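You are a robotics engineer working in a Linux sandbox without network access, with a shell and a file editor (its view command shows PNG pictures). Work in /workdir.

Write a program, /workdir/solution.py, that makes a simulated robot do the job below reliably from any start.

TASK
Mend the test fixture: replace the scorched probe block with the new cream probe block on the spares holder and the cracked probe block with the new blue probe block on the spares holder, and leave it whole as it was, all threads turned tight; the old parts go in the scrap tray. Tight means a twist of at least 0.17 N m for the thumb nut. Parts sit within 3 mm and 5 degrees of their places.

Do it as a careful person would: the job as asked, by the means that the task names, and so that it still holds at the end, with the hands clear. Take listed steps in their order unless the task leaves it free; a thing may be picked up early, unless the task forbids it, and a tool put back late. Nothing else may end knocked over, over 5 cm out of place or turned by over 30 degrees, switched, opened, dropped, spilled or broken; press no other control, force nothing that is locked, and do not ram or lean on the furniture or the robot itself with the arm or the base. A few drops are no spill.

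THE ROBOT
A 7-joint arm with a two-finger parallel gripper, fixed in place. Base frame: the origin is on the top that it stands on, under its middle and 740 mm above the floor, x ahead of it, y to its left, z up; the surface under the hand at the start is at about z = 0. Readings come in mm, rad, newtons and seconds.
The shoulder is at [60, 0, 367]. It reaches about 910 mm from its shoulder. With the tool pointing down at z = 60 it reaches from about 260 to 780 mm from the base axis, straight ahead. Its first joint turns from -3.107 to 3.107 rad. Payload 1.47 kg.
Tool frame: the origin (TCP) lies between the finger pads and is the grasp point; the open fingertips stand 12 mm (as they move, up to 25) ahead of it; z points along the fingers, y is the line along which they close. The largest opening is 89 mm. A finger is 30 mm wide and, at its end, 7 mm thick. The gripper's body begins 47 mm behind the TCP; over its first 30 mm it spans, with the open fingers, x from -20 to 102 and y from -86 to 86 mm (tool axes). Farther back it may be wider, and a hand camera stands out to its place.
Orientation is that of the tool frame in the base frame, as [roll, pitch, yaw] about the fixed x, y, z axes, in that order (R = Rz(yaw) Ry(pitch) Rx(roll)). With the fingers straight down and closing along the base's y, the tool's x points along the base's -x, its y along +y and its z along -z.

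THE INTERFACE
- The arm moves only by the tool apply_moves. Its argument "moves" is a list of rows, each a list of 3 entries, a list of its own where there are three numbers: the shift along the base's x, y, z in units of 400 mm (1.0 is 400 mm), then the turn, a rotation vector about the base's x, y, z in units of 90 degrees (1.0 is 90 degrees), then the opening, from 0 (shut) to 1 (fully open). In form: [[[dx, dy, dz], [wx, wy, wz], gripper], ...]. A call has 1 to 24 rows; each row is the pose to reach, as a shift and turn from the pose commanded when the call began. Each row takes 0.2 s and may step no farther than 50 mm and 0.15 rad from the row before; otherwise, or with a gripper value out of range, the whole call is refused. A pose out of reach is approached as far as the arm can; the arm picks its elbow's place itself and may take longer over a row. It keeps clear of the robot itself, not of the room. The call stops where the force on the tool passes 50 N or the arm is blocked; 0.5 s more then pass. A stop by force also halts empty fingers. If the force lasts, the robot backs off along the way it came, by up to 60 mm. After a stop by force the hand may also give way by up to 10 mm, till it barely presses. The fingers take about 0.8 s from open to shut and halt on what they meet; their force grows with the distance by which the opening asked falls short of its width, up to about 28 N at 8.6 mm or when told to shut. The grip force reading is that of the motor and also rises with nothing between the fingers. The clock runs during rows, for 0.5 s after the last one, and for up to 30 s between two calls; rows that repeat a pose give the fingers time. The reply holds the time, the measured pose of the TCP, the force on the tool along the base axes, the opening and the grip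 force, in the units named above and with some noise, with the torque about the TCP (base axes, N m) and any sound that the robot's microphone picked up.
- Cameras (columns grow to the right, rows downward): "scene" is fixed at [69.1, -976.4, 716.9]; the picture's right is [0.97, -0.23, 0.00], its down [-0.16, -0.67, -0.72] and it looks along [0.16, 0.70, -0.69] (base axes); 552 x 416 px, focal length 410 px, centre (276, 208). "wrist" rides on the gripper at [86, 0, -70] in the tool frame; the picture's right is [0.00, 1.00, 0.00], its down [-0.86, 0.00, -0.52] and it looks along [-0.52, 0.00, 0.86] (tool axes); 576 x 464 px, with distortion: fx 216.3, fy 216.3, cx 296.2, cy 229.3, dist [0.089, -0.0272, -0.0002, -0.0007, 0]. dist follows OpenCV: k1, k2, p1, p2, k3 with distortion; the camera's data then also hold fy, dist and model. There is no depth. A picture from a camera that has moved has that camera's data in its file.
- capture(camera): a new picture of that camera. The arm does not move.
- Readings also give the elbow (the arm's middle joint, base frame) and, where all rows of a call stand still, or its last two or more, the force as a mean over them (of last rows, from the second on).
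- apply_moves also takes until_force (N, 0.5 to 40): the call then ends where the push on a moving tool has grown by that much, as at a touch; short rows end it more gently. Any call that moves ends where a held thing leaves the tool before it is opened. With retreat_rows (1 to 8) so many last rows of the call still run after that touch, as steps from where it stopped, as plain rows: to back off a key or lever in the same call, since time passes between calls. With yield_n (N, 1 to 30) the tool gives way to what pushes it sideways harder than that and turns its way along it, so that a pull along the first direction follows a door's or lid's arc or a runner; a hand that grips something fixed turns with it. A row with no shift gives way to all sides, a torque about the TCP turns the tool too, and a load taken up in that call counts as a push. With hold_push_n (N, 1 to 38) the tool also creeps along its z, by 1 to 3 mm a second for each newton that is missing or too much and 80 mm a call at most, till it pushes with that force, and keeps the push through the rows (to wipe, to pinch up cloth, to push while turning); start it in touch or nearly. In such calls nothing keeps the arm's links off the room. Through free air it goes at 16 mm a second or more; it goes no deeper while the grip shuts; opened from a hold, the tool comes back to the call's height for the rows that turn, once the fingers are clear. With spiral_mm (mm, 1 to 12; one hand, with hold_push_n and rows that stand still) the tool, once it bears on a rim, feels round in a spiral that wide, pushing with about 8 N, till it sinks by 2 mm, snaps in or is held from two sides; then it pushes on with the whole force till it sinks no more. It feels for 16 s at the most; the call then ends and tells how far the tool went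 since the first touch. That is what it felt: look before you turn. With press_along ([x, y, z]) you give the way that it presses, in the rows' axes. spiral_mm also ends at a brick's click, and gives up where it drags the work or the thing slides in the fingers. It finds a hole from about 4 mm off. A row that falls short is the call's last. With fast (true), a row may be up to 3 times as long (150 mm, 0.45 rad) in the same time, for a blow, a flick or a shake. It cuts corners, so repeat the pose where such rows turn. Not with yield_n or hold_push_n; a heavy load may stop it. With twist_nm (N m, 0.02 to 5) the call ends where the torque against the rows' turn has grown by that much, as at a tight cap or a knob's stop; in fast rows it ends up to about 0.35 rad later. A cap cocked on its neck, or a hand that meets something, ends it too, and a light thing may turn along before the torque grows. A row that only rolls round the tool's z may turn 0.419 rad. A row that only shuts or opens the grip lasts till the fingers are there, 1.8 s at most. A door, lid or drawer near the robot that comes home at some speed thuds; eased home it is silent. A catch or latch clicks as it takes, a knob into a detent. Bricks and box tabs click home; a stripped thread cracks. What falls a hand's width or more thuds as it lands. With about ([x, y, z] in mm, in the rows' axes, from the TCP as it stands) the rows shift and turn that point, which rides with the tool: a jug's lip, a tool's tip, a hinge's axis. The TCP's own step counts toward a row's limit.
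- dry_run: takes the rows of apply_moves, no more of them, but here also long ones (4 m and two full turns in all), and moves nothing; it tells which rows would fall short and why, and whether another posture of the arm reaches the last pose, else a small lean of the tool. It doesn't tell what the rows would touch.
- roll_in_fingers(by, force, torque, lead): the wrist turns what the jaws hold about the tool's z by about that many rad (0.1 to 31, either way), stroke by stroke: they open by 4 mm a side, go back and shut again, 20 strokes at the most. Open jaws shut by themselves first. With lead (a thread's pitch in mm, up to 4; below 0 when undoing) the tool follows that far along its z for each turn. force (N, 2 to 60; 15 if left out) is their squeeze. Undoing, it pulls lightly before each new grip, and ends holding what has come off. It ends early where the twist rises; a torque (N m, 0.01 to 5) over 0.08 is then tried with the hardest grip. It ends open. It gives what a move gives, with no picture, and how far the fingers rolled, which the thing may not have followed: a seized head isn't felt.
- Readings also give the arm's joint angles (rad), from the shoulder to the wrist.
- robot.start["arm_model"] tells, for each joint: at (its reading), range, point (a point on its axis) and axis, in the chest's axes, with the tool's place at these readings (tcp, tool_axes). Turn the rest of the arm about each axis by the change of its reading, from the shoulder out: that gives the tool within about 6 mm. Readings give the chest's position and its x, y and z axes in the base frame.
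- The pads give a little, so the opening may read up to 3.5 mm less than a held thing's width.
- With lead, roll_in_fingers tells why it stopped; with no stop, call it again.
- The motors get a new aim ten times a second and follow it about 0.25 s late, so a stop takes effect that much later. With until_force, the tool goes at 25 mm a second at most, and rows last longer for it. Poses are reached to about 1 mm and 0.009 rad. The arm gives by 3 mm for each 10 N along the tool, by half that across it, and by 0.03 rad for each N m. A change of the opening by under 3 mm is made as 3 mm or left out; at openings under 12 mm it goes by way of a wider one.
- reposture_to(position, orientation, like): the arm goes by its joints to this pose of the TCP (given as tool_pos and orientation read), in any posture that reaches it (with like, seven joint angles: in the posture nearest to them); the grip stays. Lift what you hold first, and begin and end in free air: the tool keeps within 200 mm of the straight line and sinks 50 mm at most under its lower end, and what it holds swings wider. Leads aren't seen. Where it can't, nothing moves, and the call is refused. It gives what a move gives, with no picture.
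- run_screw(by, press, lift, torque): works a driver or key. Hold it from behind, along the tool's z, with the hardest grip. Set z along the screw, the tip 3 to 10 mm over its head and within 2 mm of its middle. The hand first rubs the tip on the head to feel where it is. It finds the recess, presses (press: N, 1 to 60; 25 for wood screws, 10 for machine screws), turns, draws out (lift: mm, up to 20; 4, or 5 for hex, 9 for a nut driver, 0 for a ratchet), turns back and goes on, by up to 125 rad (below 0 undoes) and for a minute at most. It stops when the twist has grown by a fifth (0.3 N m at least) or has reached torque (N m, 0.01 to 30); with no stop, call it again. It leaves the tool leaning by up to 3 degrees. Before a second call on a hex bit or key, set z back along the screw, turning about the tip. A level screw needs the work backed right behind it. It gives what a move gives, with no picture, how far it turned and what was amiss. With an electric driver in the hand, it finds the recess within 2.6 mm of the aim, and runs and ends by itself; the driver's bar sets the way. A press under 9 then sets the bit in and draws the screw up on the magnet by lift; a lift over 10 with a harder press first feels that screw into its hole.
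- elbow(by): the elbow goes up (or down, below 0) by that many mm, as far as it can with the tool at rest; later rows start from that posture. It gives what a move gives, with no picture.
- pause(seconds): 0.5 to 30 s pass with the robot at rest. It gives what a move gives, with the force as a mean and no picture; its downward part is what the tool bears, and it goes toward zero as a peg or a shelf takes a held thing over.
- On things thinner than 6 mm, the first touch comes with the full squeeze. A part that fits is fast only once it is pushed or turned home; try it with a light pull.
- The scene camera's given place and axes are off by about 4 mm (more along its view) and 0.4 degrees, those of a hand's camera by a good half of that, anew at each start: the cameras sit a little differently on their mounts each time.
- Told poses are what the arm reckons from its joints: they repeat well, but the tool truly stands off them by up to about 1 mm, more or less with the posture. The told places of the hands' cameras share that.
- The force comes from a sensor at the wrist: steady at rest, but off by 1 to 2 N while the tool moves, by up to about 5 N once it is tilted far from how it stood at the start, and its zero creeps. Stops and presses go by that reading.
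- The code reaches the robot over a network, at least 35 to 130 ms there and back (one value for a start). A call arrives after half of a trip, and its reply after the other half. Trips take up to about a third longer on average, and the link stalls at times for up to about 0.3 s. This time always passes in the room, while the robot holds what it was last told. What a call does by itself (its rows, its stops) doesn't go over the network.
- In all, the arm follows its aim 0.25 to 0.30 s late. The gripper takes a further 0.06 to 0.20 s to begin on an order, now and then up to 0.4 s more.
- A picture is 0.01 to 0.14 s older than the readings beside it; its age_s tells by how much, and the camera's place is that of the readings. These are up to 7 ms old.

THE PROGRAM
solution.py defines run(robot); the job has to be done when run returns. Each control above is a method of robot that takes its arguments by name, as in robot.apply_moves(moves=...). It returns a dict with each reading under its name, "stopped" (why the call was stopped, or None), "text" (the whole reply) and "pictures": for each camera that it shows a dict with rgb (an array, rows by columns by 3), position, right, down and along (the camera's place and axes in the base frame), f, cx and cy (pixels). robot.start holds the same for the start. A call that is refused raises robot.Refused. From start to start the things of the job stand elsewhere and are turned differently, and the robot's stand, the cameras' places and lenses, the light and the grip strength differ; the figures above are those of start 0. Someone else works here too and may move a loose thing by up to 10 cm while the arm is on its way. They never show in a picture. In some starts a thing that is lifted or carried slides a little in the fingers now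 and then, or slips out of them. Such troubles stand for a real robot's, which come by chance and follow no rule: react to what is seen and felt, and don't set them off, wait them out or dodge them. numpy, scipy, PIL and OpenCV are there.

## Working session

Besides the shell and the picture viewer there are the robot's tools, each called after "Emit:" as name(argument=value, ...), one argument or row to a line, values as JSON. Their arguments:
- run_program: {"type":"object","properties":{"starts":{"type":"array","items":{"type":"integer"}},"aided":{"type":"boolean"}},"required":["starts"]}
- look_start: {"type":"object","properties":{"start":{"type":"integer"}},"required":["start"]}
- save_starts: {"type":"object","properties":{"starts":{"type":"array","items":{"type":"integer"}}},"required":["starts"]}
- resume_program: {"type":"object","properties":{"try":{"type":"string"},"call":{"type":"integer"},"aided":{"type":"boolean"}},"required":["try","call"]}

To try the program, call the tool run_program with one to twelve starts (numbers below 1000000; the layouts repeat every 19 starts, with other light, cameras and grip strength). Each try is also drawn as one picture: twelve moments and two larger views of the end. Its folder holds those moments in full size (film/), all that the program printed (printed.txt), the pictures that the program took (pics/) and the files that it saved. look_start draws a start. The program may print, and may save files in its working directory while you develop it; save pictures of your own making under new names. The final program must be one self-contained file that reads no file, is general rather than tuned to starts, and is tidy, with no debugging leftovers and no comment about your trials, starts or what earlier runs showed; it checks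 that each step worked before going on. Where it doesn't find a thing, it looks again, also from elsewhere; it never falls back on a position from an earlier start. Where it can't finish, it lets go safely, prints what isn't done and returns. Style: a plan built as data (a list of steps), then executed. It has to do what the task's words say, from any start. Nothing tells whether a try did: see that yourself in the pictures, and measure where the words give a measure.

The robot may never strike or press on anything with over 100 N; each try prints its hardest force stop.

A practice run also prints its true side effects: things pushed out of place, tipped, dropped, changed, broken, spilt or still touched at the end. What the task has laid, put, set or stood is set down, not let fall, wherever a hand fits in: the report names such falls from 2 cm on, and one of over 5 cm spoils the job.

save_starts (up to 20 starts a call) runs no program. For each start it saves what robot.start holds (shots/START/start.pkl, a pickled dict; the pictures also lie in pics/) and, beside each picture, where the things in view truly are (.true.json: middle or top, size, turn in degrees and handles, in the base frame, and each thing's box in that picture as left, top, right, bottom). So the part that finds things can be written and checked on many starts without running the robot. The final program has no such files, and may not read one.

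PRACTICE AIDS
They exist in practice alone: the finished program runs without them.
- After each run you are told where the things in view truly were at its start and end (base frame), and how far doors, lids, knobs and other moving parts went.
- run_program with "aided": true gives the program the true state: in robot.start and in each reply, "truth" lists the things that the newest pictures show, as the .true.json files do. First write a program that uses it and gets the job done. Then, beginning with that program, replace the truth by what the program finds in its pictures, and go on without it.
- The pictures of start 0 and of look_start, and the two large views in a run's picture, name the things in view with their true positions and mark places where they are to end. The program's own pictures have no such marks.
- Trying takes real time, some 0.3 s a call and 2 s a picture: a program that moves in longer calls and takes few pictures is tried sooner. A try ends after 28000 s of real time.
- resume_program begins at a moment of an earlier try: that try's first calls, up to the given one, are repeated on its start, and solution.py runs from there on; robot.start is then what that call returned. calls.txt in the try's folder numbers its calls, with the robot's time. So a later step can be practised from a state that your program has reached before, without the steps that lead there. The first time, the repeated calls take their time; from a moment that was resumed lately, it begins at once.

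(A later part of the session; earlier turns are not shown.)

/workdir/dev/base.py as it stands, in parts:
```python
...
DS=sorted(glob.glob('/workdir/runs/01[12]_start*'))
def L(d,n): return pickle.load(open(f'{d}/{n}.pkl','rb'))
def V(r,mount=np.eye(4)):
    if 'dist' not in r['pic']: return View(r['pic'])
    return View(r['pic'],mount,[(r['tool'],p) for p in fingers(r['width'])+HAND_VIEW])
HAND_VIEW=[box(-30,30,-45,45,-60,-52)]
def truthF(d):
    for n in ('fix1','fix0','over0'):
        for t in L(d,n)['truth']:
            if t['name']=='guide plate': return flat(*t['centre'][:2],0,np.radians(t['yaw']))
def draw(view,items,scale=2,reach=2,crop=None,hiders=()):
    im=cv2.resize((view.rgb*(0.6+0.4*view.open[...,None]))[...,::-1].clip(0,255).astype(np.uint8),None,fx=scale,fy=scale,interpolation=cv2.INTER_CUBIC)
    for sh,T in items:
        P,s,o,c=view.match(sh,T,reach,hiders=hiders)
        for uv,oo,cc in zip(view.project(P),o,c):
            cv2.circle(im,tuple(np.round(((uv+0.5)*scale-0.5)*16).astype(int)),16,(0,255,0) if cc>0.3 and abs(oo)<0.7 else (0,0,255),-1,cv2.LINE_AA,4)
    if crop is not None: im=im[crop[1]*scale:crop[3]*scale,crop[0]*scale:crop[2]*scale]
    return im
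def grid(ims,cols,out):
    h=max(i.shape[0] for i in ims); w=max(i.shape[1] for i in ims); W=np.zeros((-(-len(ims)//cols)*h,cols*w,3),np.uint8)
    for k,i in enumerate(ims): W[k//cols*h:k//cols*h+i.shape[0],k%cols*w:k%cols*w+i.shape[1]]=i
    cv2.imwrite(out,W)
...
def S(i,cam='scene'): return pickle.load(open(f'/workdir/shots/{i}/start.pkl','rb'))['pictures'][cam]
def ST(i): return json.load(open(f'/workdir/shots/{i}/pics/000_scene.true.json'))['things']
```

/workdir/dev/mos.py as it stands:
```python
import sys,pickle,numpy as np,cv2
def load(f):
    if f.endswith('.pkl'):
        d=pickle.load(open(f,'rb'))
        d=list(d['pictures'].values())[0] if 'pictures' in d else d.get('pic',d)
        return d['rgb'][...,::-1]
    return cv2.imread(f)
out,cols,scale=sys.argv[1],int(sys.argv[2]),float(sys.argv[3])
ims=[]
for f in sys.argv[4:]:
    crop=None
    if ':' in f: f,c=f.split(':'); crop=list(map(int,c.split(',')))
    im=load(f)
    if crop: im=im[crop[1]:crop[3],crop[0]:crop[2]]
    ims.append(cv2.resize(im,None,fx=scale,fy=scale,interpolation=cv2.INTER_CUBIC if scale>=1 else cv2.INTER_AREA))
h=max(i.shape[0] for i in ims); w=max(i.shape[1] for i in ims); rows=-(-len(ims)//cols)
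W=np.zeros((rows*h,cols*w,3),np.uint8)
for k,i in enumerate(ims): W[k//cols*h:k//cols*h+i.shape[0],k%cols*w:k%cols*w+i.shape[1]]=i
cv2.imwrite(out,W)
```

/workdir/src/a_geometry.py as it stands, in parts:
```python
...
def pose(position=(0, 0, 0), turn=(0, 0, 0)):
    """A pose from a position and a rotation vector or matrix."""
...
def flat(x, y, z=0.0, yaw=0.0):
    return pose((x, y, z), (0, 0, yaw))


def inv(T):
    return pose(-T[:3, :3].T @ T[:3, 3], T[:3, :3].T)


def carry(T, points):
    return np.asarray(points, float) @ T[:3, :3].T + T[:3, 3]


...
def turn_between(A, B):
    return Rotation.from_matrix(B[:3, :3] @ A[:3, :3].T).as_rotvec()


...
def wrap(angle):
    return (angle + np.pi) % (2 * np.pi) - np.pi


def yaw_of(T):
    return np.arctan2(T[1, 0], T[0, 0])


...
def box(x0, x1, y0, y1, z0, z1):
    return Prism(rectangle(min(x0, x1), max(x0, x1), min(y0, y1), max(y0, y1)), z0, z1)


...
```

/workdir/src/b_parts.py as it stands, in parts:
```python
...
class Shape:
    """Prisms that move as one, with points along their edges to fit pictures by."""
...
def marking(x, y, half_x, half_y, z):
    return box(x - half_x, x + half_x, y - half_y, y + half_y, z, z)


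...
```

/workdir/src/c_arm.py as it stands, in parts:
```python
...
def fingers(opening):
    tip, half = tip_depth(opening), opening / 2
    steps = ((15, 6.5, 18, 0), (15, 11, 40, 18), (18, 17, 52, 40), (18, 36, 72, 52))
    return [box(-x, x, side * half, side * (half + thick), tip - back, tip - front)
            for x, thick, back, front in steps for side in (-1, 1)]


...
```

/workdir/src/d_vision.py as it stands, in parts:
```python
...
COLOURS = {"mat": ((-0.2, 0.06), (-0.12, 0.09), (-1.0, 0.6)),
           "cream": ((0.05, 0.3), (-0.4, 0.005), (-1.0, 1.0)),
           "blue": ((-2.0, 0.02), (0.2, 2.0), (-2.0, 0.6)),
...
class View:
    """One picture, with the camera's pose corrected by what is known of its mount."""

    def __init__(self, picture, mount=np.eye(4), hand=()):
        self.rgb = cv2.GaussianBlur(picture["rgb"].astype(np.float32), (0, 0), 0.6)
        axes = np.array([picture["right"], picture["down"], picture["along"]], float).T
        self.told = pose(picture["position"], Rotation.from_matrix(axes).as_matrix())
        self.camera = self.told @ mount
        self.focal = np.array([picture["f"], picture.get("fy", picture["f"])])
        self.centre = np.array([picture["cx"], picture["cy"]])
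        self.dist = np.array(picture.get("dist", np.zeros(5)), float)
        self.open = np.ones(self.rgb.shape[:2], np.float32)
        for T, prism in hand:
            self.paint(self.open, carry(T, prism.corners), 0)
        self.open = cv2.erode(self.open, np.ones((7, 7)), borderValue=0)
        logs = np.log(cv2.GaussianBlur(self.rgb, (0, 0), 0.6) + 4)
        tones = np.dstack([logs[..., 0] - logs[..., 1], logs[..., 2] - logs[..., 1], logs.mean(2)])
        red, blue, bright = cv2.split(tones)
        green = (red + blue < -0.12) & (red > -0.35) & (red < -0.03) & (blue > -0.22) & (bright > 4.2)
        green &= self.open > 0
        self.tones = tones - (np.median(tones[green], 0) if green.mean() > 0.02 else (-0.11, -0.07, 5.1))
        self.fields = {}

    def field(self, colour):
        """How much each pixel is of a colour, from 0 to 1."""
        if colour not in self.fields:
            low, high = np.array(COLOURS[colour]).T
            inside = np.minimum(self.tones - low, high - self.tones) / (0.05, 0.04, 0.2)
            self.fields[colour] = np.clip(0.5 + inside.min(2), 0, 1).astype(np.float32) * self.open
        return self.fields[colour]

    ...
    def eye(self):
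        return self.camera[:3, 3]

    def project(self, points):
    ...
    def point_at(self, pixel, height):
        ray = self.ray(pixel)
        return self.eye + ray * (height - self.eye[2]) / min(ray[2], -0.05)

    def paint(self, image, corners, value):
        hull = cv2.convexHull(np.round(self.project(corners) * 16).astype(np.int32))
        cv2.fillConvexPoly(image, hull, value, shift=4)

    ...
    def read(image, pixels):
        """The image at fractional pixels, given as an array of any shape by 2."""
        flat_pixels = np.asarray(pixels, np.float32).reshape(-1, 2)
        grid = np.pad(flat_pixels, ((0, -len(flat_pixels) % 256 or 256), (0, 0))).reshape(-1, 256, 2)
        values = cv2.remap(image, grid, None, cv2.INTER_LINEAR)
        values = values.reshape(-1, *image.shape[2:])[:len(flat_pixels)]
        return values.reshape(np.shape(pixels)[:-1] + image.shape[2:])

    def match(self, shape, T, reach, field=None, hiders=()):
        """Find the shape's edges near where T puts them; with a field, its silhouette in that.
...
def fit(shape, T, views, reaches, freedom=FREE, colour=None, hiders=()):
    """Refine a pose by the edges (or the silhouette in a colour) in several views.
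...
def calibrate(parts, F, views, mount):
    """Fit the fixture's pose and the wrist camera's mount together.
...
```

View /workdir/pics/a.png

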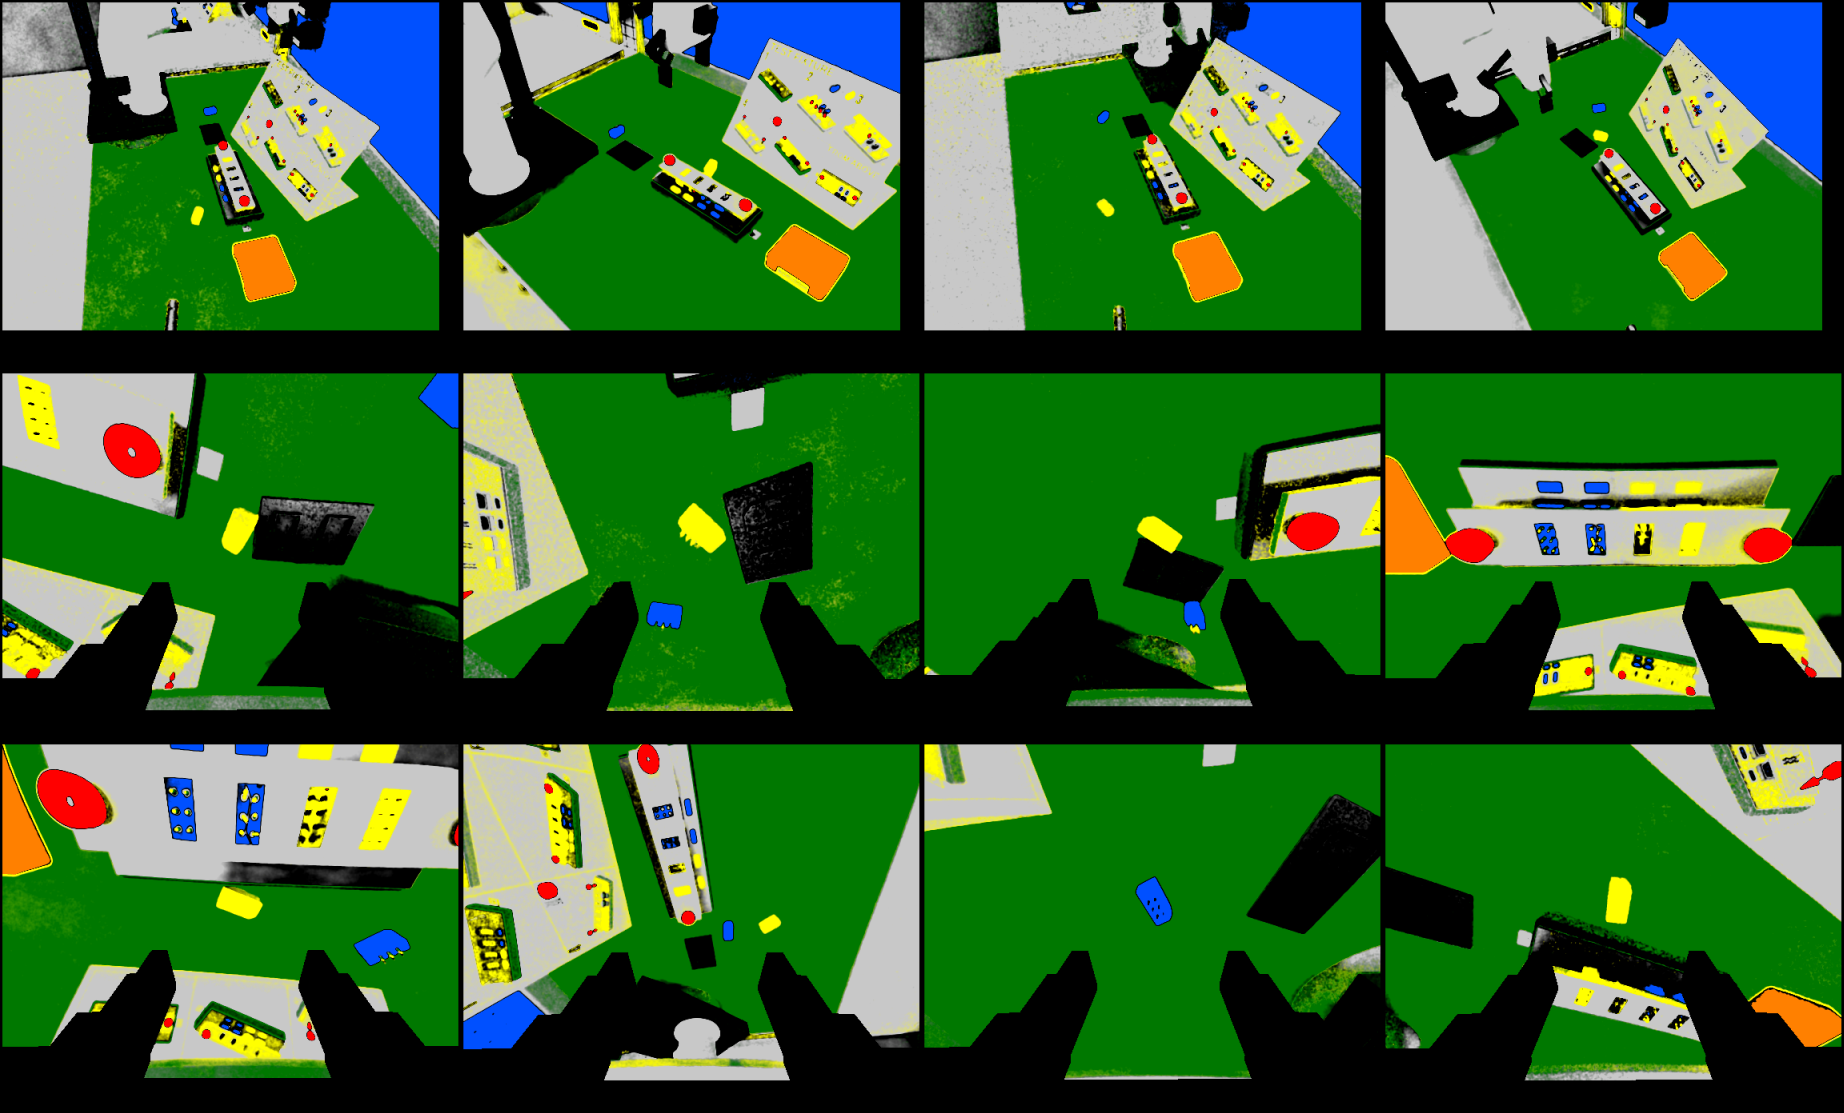

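```bash
cd /workdir && cat > dev/t6.py <<'EOF'
exec(open('dev/base.py').read())
np.set_printoptions(precision=0)
for i in range(19):
    t=ST(i); d={x['name']+('L' if x.get('centre',[0,0,99])[2]<30 and 'probe' in x['name'] else ''):x for x in t}
    s=pickle.load(open(f'shots/{i}/start.pkl','rb'))
    F=flat(*d['guide plate']['centre'][:2],0,np.radians(d['guide plate']['yaw'])); B=inv(F); v=View(S(i))
    n,lab,st,_=cv2.connectedComponentsWithStats((cv2.erode(v.field('mat'),np.ones((5,5)))>0.5).astype(np.uint8)); k=1+st[1:,4].argmax()
    px=np.argwhere(lab==k)[::37,::-1]; P=carry(B,np.array([v.point_at(p,0) for p in px]))
    def g(n): return np.r_[carry(B,d[n]['centre'])[:2],np.degrees(wrap(np.radians(d[n]['yaw'])-yaw_of(F)))] if n in d else '-'
    print(i,'robot',carry(B,(60,0,0))[:2],round(np.degrees(-yaw_of(F))),'hand',carry(B,s['tool_pos']),'mat',P[:,:2].min(0),P[:,:2].max(0),'cr',g('cream probe blockL'),'bl',g('blue probe blockL'),'leaf',g('leaflet'),'cam',carry(B,v.eye))
EOF
python dev/t6.py; python -c "
import pickle;s=pickle.load(open('shots/0/start.pkl','rb'));print(s['arm_model']['range'],s.keys())"
```

```text
0 robot [-350. -200.] 90 hand [-219.  185.  348.] mat [-688. -412.] [473. 462.] cr [  83. -118.   61.] bl [-394.   20. -168.] leaf [-65. 204.  14.] cam [ 626. -191.  717.]
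1 robot [-500.  130.] -90 hand [-102.  173.  308.] mat [-717. -406.] [413. 542.] cr [-190.   50.   -4.] bl [-317. -103.   82.] leaf [ 14. 277.  -6.] cam [ 553. -577.  666.]
2 robot [-257. -267.] 45 hand [  99. -310.  278.] mat [-712. -407.] [632. 477.] cr [-220.   -9.   46.] bl [-190. -151.   11.] leaf - cam [ 746. -462. 1084.]
3 robot [-340. -310.] 0 hand [-18. -50. 372.] mat [-681. -408.] [466. 511.] cr [-60.  99.  15.] bl [-364.   42.    6.] leaf - cam [ 410. -534.  724.]
4 robot [-500.  130.] -90 hand [-135.  332.  318.] mat [-724. -404.] [426. 516.] cr [-214.  114.   82.] bl [-282. -126.  -18.] leaf [ 67. 276. -18.] cam [ 333. -610.  830.]
5 robot [-308. -268.] 45 hand [-185.   44.  313.] mat [-703. -407.] [576. 468.] cr [-240.   99.  -76.] bl [ -33.   75. -116.] leaf - cam [ 892. -204.  985.]
6 robot [-507.  -18.] 45 hand [-203.   65.  277.] mat [-698. -403.] [456. 507.] cr [-21. 102. -20.] bl [-327. -138.  100.] leaf [-104.  276.    4.] cam [ 471. -464.  814.]
7 robot [-500.  130.] -90 hand [-84.  66. 340.] mat [-688. -418.] [478. 470.] cr [  39. -179.  -67.] bl [-333.  -97. -131.] leaf [-59. 252.  15.] cam [ 586. -254.  751.]
8 robot [-457.  132.] 45 hand [-58.  48. 337.] mat [-682. -397.] [478. 501.] cr [-188.   96. -119.] bl [-259. -133.   53.] leaf [ 31. 290.   8.] cam [ 588. -348.  753.]
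9 robot [-407. -267.] 45 hand [ -37. -332.  304.] mat [-715. -396.] [591. 517.] cr [-337. -119.   48.] bl [-215. -188.  110.] leaf - cam [ 873. -649.  845.]
10 robot [-400. -200.] 90 hand [  61. -122.  286.] mat [-746. -405.] [498. 509.] cr [21. 77. 69.] bl [-156.  129.  133.] leaf - cam [ 614. -301.  707.]
11 robot [-457.   47.] -45 hand [ 33.  56. 351.] mat [-703. -395.] [419. 556.] cr [-197. -177. -152.] bl [-199.  -79.  -96.] leaf [ 78. 206. -11.] cam [ 451. -585.  710.]
12 robot [-400. -250.] 90 hand [  75. -259.  300.] mat [-688. -403.] [562. 494.] cr [-224. -105.  -98.] bl [-179.  110.   73.] leaf - cam [ 472. -293.  796.]
13 robot [-457.  132.] 45 hand [-14.  97. 305.] mat [-756. -411.] [419. 519.] cr [-135.   91.  151.] bl [-246. -140.   -5.] leaf [-80. 281.  -8.] cam [ 587. -555.  683.]
14 robot [-390. -260.] 0 hand [-195.   57.  299.] mat [-682. -407.] [643. 480.] cr [-134. -162.  129.] bl [-265.   99.  131.] leaf [ 55. 291.  -1.] cam [ 672. -468. 1068.]
15 robot [-450. -200.] 90 hand [  58. -107.  344.] mat [-681. -406.] [647. 483.] cr [-192. -172. -147.] bl [-261.   56.  114.] leaf [ 25. 247.   4.] cam [ 630. -502. 1076.]
16 robot [-390. -260.] 0 hand [-119.  109.  324.] mat [-768. -400.] [496. 534.] cr [-181.  131.  175.] bl [-351.  116.  158.] leaf [ 76. 229.  -6.] cam [ 488. -520.  719.]
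17 robot [-400. -250.] 90 hand [  3. -18. 298.] mat [-678. -410.] [487. 489.] cr [-241. -122.   17.] bl [  66. -175.  -21.] leaf [ 73. 321.  -3.] cam [ 536. -515.  716.]
18 robot [-500. -250.] 90 hand [-149. -168.  353.] mat [-701. -392.] [542. 503.] cr [-235.   51.  151.] bl [-353.  115.  -20.] leaf - cam [ 421. -352.  850.]
[[-3.05433, 3.05433], [-2.02458, 2.05949], [-3.05433, 3.05433], [-0.05236, 3.15905], [-3.05433, 3.05433], [-1.65806, 3.10669], [-3.05433, 3.05433]] dict_keys(['stopped', 'text', 'clock', 'tool_pos', 'orientation', 'contact_force', 'moment', 'gripper_width', 'grasp_force', 'joint angles', 'elbow', 'chest position', 'chest axes', 'pictures', 'arm_model'])
```

```bash
cd /workdir && cat > dev/t7.py <<'EOF'
exec(open('dev/base.py').read())
# close-ups for geometry
ims=[]
for d,n in ((DS[0],'cream0'),(DS[2],'cream0'),(DS[2],'blue2'),(DS[1],'blue1')):
    pass
EOF
python dev/mos.py pics/a.png 3 3.2 runs/006_start0/g_cracked.pkl:200,40,400,200 runs/006_start0/g_cracked.pkl:200,220,400,380 runs/005_start0/o0.pkl:150,170,350,330 runs/005_start0/held238.pkl:200,210,400,370 runs/011_start2/blue1.pkl:130,150,330,310 runs/011_start18/cream1.pkl:200,130,400,290
```

```text
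(no output)
```

View /workdir/pics/a.png

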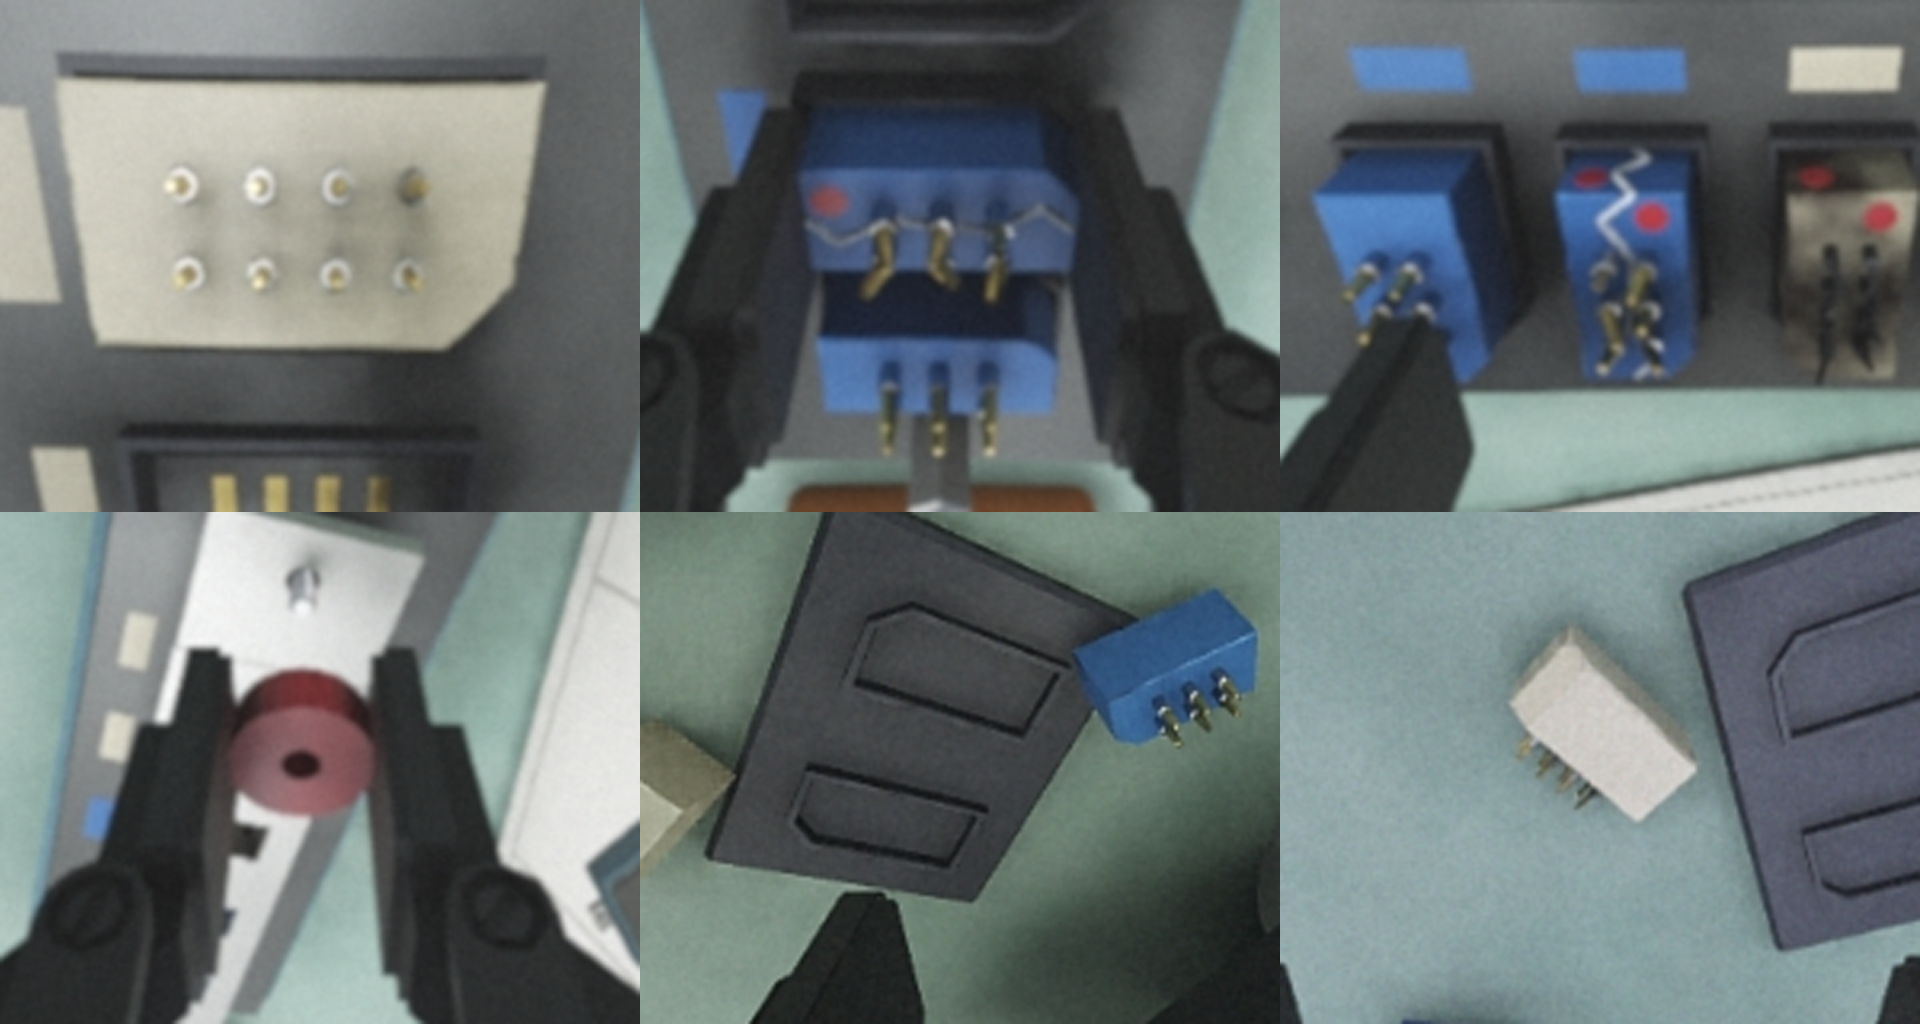

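```bash
cd /workdir && python - <<'EOF'
s=open('src/d_vision.py').read()
s=s.replace('''    def __init__(self, picture, mount=np.eye(4), hand=()):''','''    def __init__(self, picture, mount=np.eye(4), tool=None, opening=0):''')
s=s.replace('''        for T, prism in hand:
            self.paint(self.open, carry(T, prism.corners), 0)
        self.open = cv2.erode(self.open, np.ones((7, 7)), borderValue=0)
''','''        if tool is not None:
            for prism in fingers(opening):
                self.paint(self.open, carry(tool, prism.corners), 0)
            self.open[int(self.project(carry(tool, (30, 0, -49)))[1]):] = 0
        self.open = cv2.erode(self.open, np.ones((5, 5)), borderValue=0)
''')
s=s.replace('"cream": ((0.05, 0.3)','"cream": ((0.065, 0.3)')
open('src/d_vision.py','w').write(s)
s=open('dev/base.py').read()
s=s.replace("View(r['pic'],mount,[(r['tool'],p) for p in fingers(r['width'])+HAND_VIEW])","View(r['pic'],mount,r['tool'],r['width'])")
s+='''
def OLD(f,mount=np.eye(4)):
    d=pickle.load(open(f,'rb')); a=d['arm']; p=list(d['pictures'].values())[0]
    T=pose(a['tool_pos'],Rotation.from_euler('xyz',a['orientation']).as_matrix())
    v=View(p,mount,T,a['gripper_width']); v.tool=T; return v
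'''
open('dev/base.py','w').write(s)
EOF
cat > dev/t3.py <<'EOF'
exec(open('dev/base.py').read())
D=dict(dx=128,dy=48,dz=34,ty=-36,tx=10,th=4,wx=7.5,wy=14.5,px=126,py=25,nr=12)
for a in sys.argv[1:]: k,v=a.split('='); D[k]=float(v)
globals().update(D)
DECK = Shape([box(-dx,dx,-dy,dy,dz-2,dz)]+[marking(x,ty,tx,th,dz) for x in POCKETS],4)
PLATE = Shape([box(-px,px,-py,py,-4,4)]+[marking(x,0,wx,wy,4) for x in POCKETS],4)
parts=[(DECK,np.eye(4)),(PLATE,flat(0,0,60)),(NUT,flat(-112,0,74)),(NUT,flat(112,0,74))]
acc={}
for d in DS:
    vs=[V(L(d,f'fix{k}')) for k in range(4)]; F0=truthF(d); t=time.time()
    F,M,q=calibrate(parts,F0@flat(3,-2,0,0.01),vs,np.eye(4)); E=inv(F0)@F
    nuts=[(inv(F)@fit(NUT,F@flat(x,0,74),vs,(2,2,1.5),np.array([9,9,9,1e-5,1e-5,1e-5]))[0])[:3,3] for x in STUDS]
    print(d[-10:],E[:2,3],round(np.degrees(yaw_of(E)),2),M[:3,3],1000*turn_between(np.eye(4),M),round(q,2),*nuts)
    for v in vs:
        for nm,(sh,pl) in zip(('deck','plate'),parts):
            P,s,o,c=v.match(sh,F@pl,2,hiders=[h for s2,p2 in parts if s2 is not sh for h in s2.at(F@p2)]); loc=carry(inv(F),P); sl=s@F[:3,:3]
            for p,g,oo,cc in zip(loc,sl,o,c):
                if cc<0.5: continue
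                k=int(abs(g[1])>abs(g[0]))
                if abs(g[k])<0.5: continue
                acc.setdefault((nm,'xy'[k],round(p[k],1),round(p[2])),[]).append(oo/g[k])
for k in sorted(acc):
    if len(acc[k])>40: print(*k,':',round(np.median(acc[k]),2),end=' | ')
grid([draw(v,[(s,F@p) for s,p in parts[:1]],2,hiders=[h for s2,p2 in parts[1:] for h in s2.at(F@p2)]) for v in vs[:2]],2,'pics/a.png')
EOF
python dev/t3.py
```

```text
011_start1 [ 0.63 -1.21] -0.05 [-1.   -0.8   0.75] [-10.94   1.52   1.76] 0.74 [-110.93    0.02   74.05] [111.13  -0.05  74.22]
11_start18 [1.63 0.72] -0.26 [-0.08 -1.4   6.04] [-9.52  0.16  0.32] 0.74 [-111.39   -0.14   73.61] [110.98   0.    74.12]
011_start2 [ 0.29 -0.67] -0.09 [-0.71 -2.37 -0.64] [-8.08 -2.31 -0.99] 0.74 [-111.14   -0.05   74.02] [111.27  -0.08  73.92]
011_start7 [ 0.83 -0.96] 0.06 [ 0.34 -1.06  1.53] [-5.68  3.82  2.28] 0.71 [-110.99    0.12   73.85] [110.83   0.03  74.23]
12_start10 [ 1.15 -0.14] 0.21 [-0.29 -2.4  -0.74] [-10.91  -4.03  -2.2 ] 0.48 [-113.08   -0.09   73.38] [111.82  -0.21  74.09]
12_start11 [ 0.56 -0.74] -0.15 [ 0.14 -1.12 -0.08] [-8.95 -0.1  -0.22] 0.72 [-111.25    0.07   73.83] [111.2    0.1   73.78]
12_start15 [-0.72 -0.56] -0.35 [ 2.12 -2.07  2.02] [-10.04   0.76  -0.48] 0.73 [-111.1    -0.07   74.23] [111.26   0.07  73.83]
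012_start3 [ 0.19 -0.78] 0.01 [ 0.69 -0.54  1.56] [-9.7  -0.4  -0.55] 0.74 [-110.87   -0.07   74.2 ] [110.97  -0.18  74.24]
012_start4 [-0.7  -0.57] 0.42 [-0.34 -1.65  2.88] [-8.01  3.8   2.42] 0.72 [-111.35    0.08   74.35] [111.42   0.17  73.35]
012_start5 [-0.12  0.64] -0.08 [-1.45 -1.46  5.01] [-8.4  -1.15 -0.02] 0.74 [-111.49   -0.12   74.46] [111.43  -0.04  74.46]
deck x -128.0 34 : -0.08 | deck x -70.0 34 : 0.39 | deck x -50.0 34 : 0.61 | deck x -30.0 34 : 0.11 | deck x -10.0 34 : 0.23 | deck x 10.0 34 : -0.15 | deck x 30.0 34 : -0.16 | deck x 50.0 34 : -0.47 | deck x 70.0 34 : -0.52 | deck x 128.0 34 : 0.26 | deck y -48.0 32 : -0.04 | deck y -48.0 34 : -0.33 | deck y -40.0 34 : 0.32 | deck y -32.0 34 : 0.63 | deck y 48.0 32 : 0.05 | deck y 48.0 34 : 0.46 | plate x -126.0 64 : -0.01 | plate x -67.5 64 : 0.22 | plate x -52.5 64 : 0.71 | plate x -27.5 64 : -0.07 | plate x -12.5 64 : 0.4 | plate x 12.5 64 : -0.38 | plate x 27.5 64 : 0.06 | plate x 52.5 64 : -0.66 | plate x 67.5 64 : -0.25 | plate x 126.0 64 : -0.08 | plate y -25.0 56 : 0.25 | plate y -25.0 64 : 0.12 | plate y -14.5 64 : -0.23 | plate y 14.5 64 : 0.21 | plate y 25.0 56 : -0.23 | plate y 25.0 64 : -0.11 | 
```

View /workdir/pics/a.png

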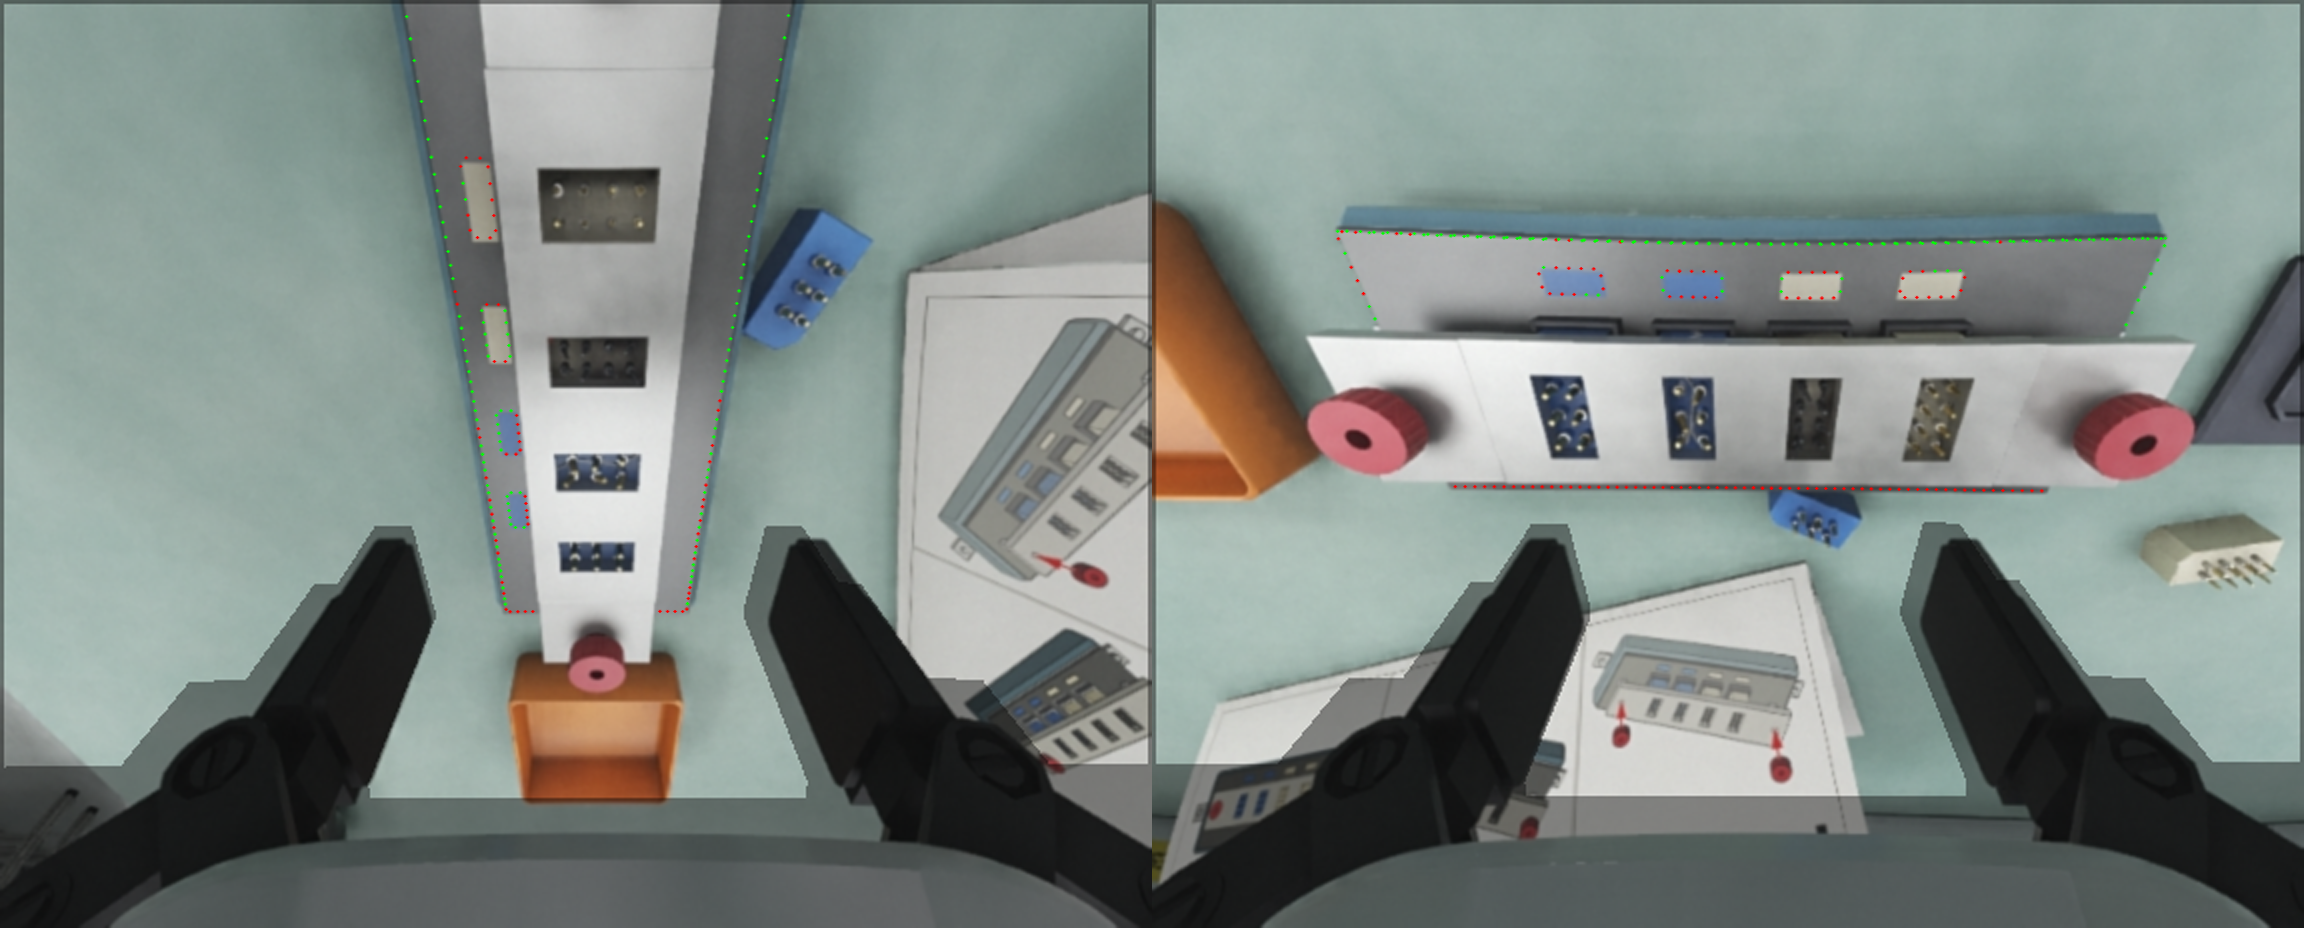

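```bash
cd /workdir && python dev/t3.py dx=129 dy=49 wx=7.8 wy=14.8 ty=-35.8 th=4.05; echo; python dev/t3.py dx=129.5 dy=49.2 wx=7.8 wy=14.9 ty=-36 px=126.3 py=25.1
```

```text
011_start1 [ 0.64 -1.18] -0.02 [-0.97  0.53 -0.72] [-2.93  1.    1.07] 0.88 [-111.87    0.09   74.05] [111.9    0.03  73.89]
11_start18 [1.52 0.67] -0.21 [-0.05  0.11  4.85] [0.46 0.16 0.08] 0.89 [-112.05   -0.02   73.75] [111.7    0.02  74.43]
011_start2 [ 0.26 -0.72] -0.12 [-1.3  -0.79 -2.12] [1.59 1.26 1.27] 0.89 [-111.85    0.07   74.03] [112.19   0.07  73.76]
011_start7 [ 0.73 -0.94] -0.01 [0.31 0.08 0.07] [1.41 4.05 2.7 ] 0.86 [-111.8     0.04   74.08] [112.03   0.04  73.95]
12_start10 [0.31 1.13] 0.19 [-1.61  0.64 -1.56] [ 0.74 -3.04 -1.59] 0.89 [-111.83   -0.08   74.05] [112.03  -0.06  73.93]
12_start11 [ 0.56 -0.7 ] -0.21 [ 0.18  0.21 -1.3 ] [-0.82 -0.59  0.09] 0.87 [-111.91   -0.     73.97] [111.84   0.02  74.04]
12_start15 [-0.75 -0.6 ] -0.35 [ 1.53 -0.69  0.81] [-1.33  4.41  1.79] 0.87 [-111.93    0.06   74.  ] [111.98  -0.02  73.9 ]
012_start3 [ 0.15 -0.76] -0.02 [ 0.28  1.04 -0.08] [0.03 2.48 1.3 ] 0.89 [-111.85    0.     73.99] [112.22   0.01  73.87]
012_start4 [-0.48 -0.56] 0.41 [-0.56 -0.28  1.47] [0.37 4.59 2.81] 0.87 [-111.74    0.04   74.39] [112.13  -0.01  73.55]
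012_start5 [-0.09  0.6 ] -0.09 [-1.67  0.34  3.6 ] [ 3.32 -0.46  0.34] 0.91 [-111.92    0.01   73.97] [112.02   0.    73.96]
deck x -129.0 34 : -0.05 | deck x -70.0 34 : -0.14 | deck x -50.0 34 : 0.11 | deck x -30.0 34 : -0.1 | deck x -10.0 34 : 0.13 | deck x 10.0 34 : -0.05 | deck x 30.0 34 : 0.08 | deck x 50.0 34 : -0.07 | deck x 70.0 34 : 0.06 | deck x 129.0 34 : -0.11 | deck y -49.0 32 : 0.17 | deck y -49.0 34 : 0.01 | deck y -39.9 34 : -0.31 | deck y -39.8 34 : -0.31 | deck y -31.8 34 : -0.11 | deck y -31.7 34 : -0.2 | deck y 49.0 32 : -0.12 | deck y 49.0 34 : 0.05 | plate x -126.0 64 : 0.19 | plate x -67.8 64 : -0.09 | plate x -52.2 64 : 0.03 | plate x -27.8 64 : -0.04 | plate x -12.2 64 : 0.04 | plate x 12.2 64 : -0.03 | plate x 27.8 64 : 0.03 | plate x 52.2 64 : 0.02 | plate x 67.8 64 : 0.05 | plate x 126.0 64 : -0.1 | plate y -25.0 56 : -0.0 | plate y -25.0 64 : -0.05 | plate y -14.8 64 : -0.03 | plate y 14.8 64 : 0.02 | plate y 25.0 56 : 0.02 | plate y 25.0 64 : 0.07 | 
011_start1 [ 0.63 -1.17] -0.03 [-0.96  0.66 -1.08] [-2.23  0.92  1.23] 0.87 [-112.11    0.07   74.05] [112.13   0.01  73.89]
11_start18 [1.58 0.67] -0.21 [-0.04  0.09  4.36] [ 0.1  -0.01 -0.08] 0.87 [-112.4    -0.05   73.78] [111.96   0.02  74.43]
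011_start2 [ 0.24 -0.7 ] -0.15 [-1.48 -0.79 -2.47] [1.59 2.26 1.98] 0.88 [-112.06    0.08   74.03] [112.39   0.06  73.77]
011_start7 [ 0.73 -0.93] -0.01 [ 0.28  0.01 -0.28] [0.99 4.23 2.64] 0.86 [-112.09    0.01   74.01] [112.33   0.03  73.92]
12_start10 [0.34 1.13] 0.22 [-1.53  0.62 -1.86] [ 0.62 -3.41 -1.86] 0.88 [-112.05   -0.08   74.05] [112.22  -0.08  73.9 ]
12_start11 [ 0.57 -0.69] -0.21 [ 0.14  0.18 -1.64] [-1.18 -0.41  0.14] 0.86 [-112.16   -0.01   73.97] [112.05   0.02  74.06]
12_start15 [-0.74 -0.6 ] -0.37 [ 1.49 -0.76  0.49] [-1.78  4.64  2.06] 0.87 [-112.16    0.05   73.99] [112.19  -0.03  73.9 ]
012_start3 [ 0.13 -0.76] -0.03 [ 0.28  1.1  -0.47] [0.32 2.35 1.37] 0.88 [-112.11    0.01   73.99] [112.36  -0.04  73.96]
012_start4 [-0.49 -0.55] 0.4 [-0.57 -0.26  1.14] [0.42 4.64 2.97] 0.87 [-111.92    0.03   74.41] [112.35  -0.02  73.56]
012_start5 [-0.08  0.6 ] -0.1 [-1.7   0.33  3.26] [ 3.21 -0.33  0.51] 0.9 [-112.18    0.02   73.95] [112.28   0.01  73.94]
deck x -129.5 34 : 0.16 | deck x -70.0 34 : -0.31 | deck x -50.0 34 : 0.03 | deck x -30.0 34 : -0.18 | deck x -10.0 34 : 0.07 | deck x 10.0 34 : -0.03 | deck x 30.0 34 : 0.16 | deck x 50.0 34 : 0.01 | deck x 70.0 34 : 0.17 | deck x 129.5 34 : -0.34 | deck y -49.2 32 : 0.24 | deck y -49.2 34 : 0.09 | deck y -40.0 34 : -0.26 | deck y -32.0 34 : -0.0 | deck y 49.2 32 : -0.19 | deck y 49.2 34 : -0.01 | plate x -126.3 64 : 0.2 | plate x -67.8 64 : -0.25 | plate x -52.2 64 : -0.09 | plate x -27.8 64 : -0.11 | plate x -12.2 64 : -0.0 | plate x 12.2 64 : -0.02 | plate x 27.8 64 : 0.08 | plate x 52.2 64 : 0.11 | plate x 67.8 64 : 0.2 | plate x 126.3 64 : -0.13 | plate y -25.1 56 : -0.0 | plate y -25.1 64 : -0.02 | plate y -14.9 64 : 0.02 | plate y 14.9 64 : -0.04 | plate y 25.1 56 : 0.0 | plate y 25.1 64 : 0.03 | 
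```

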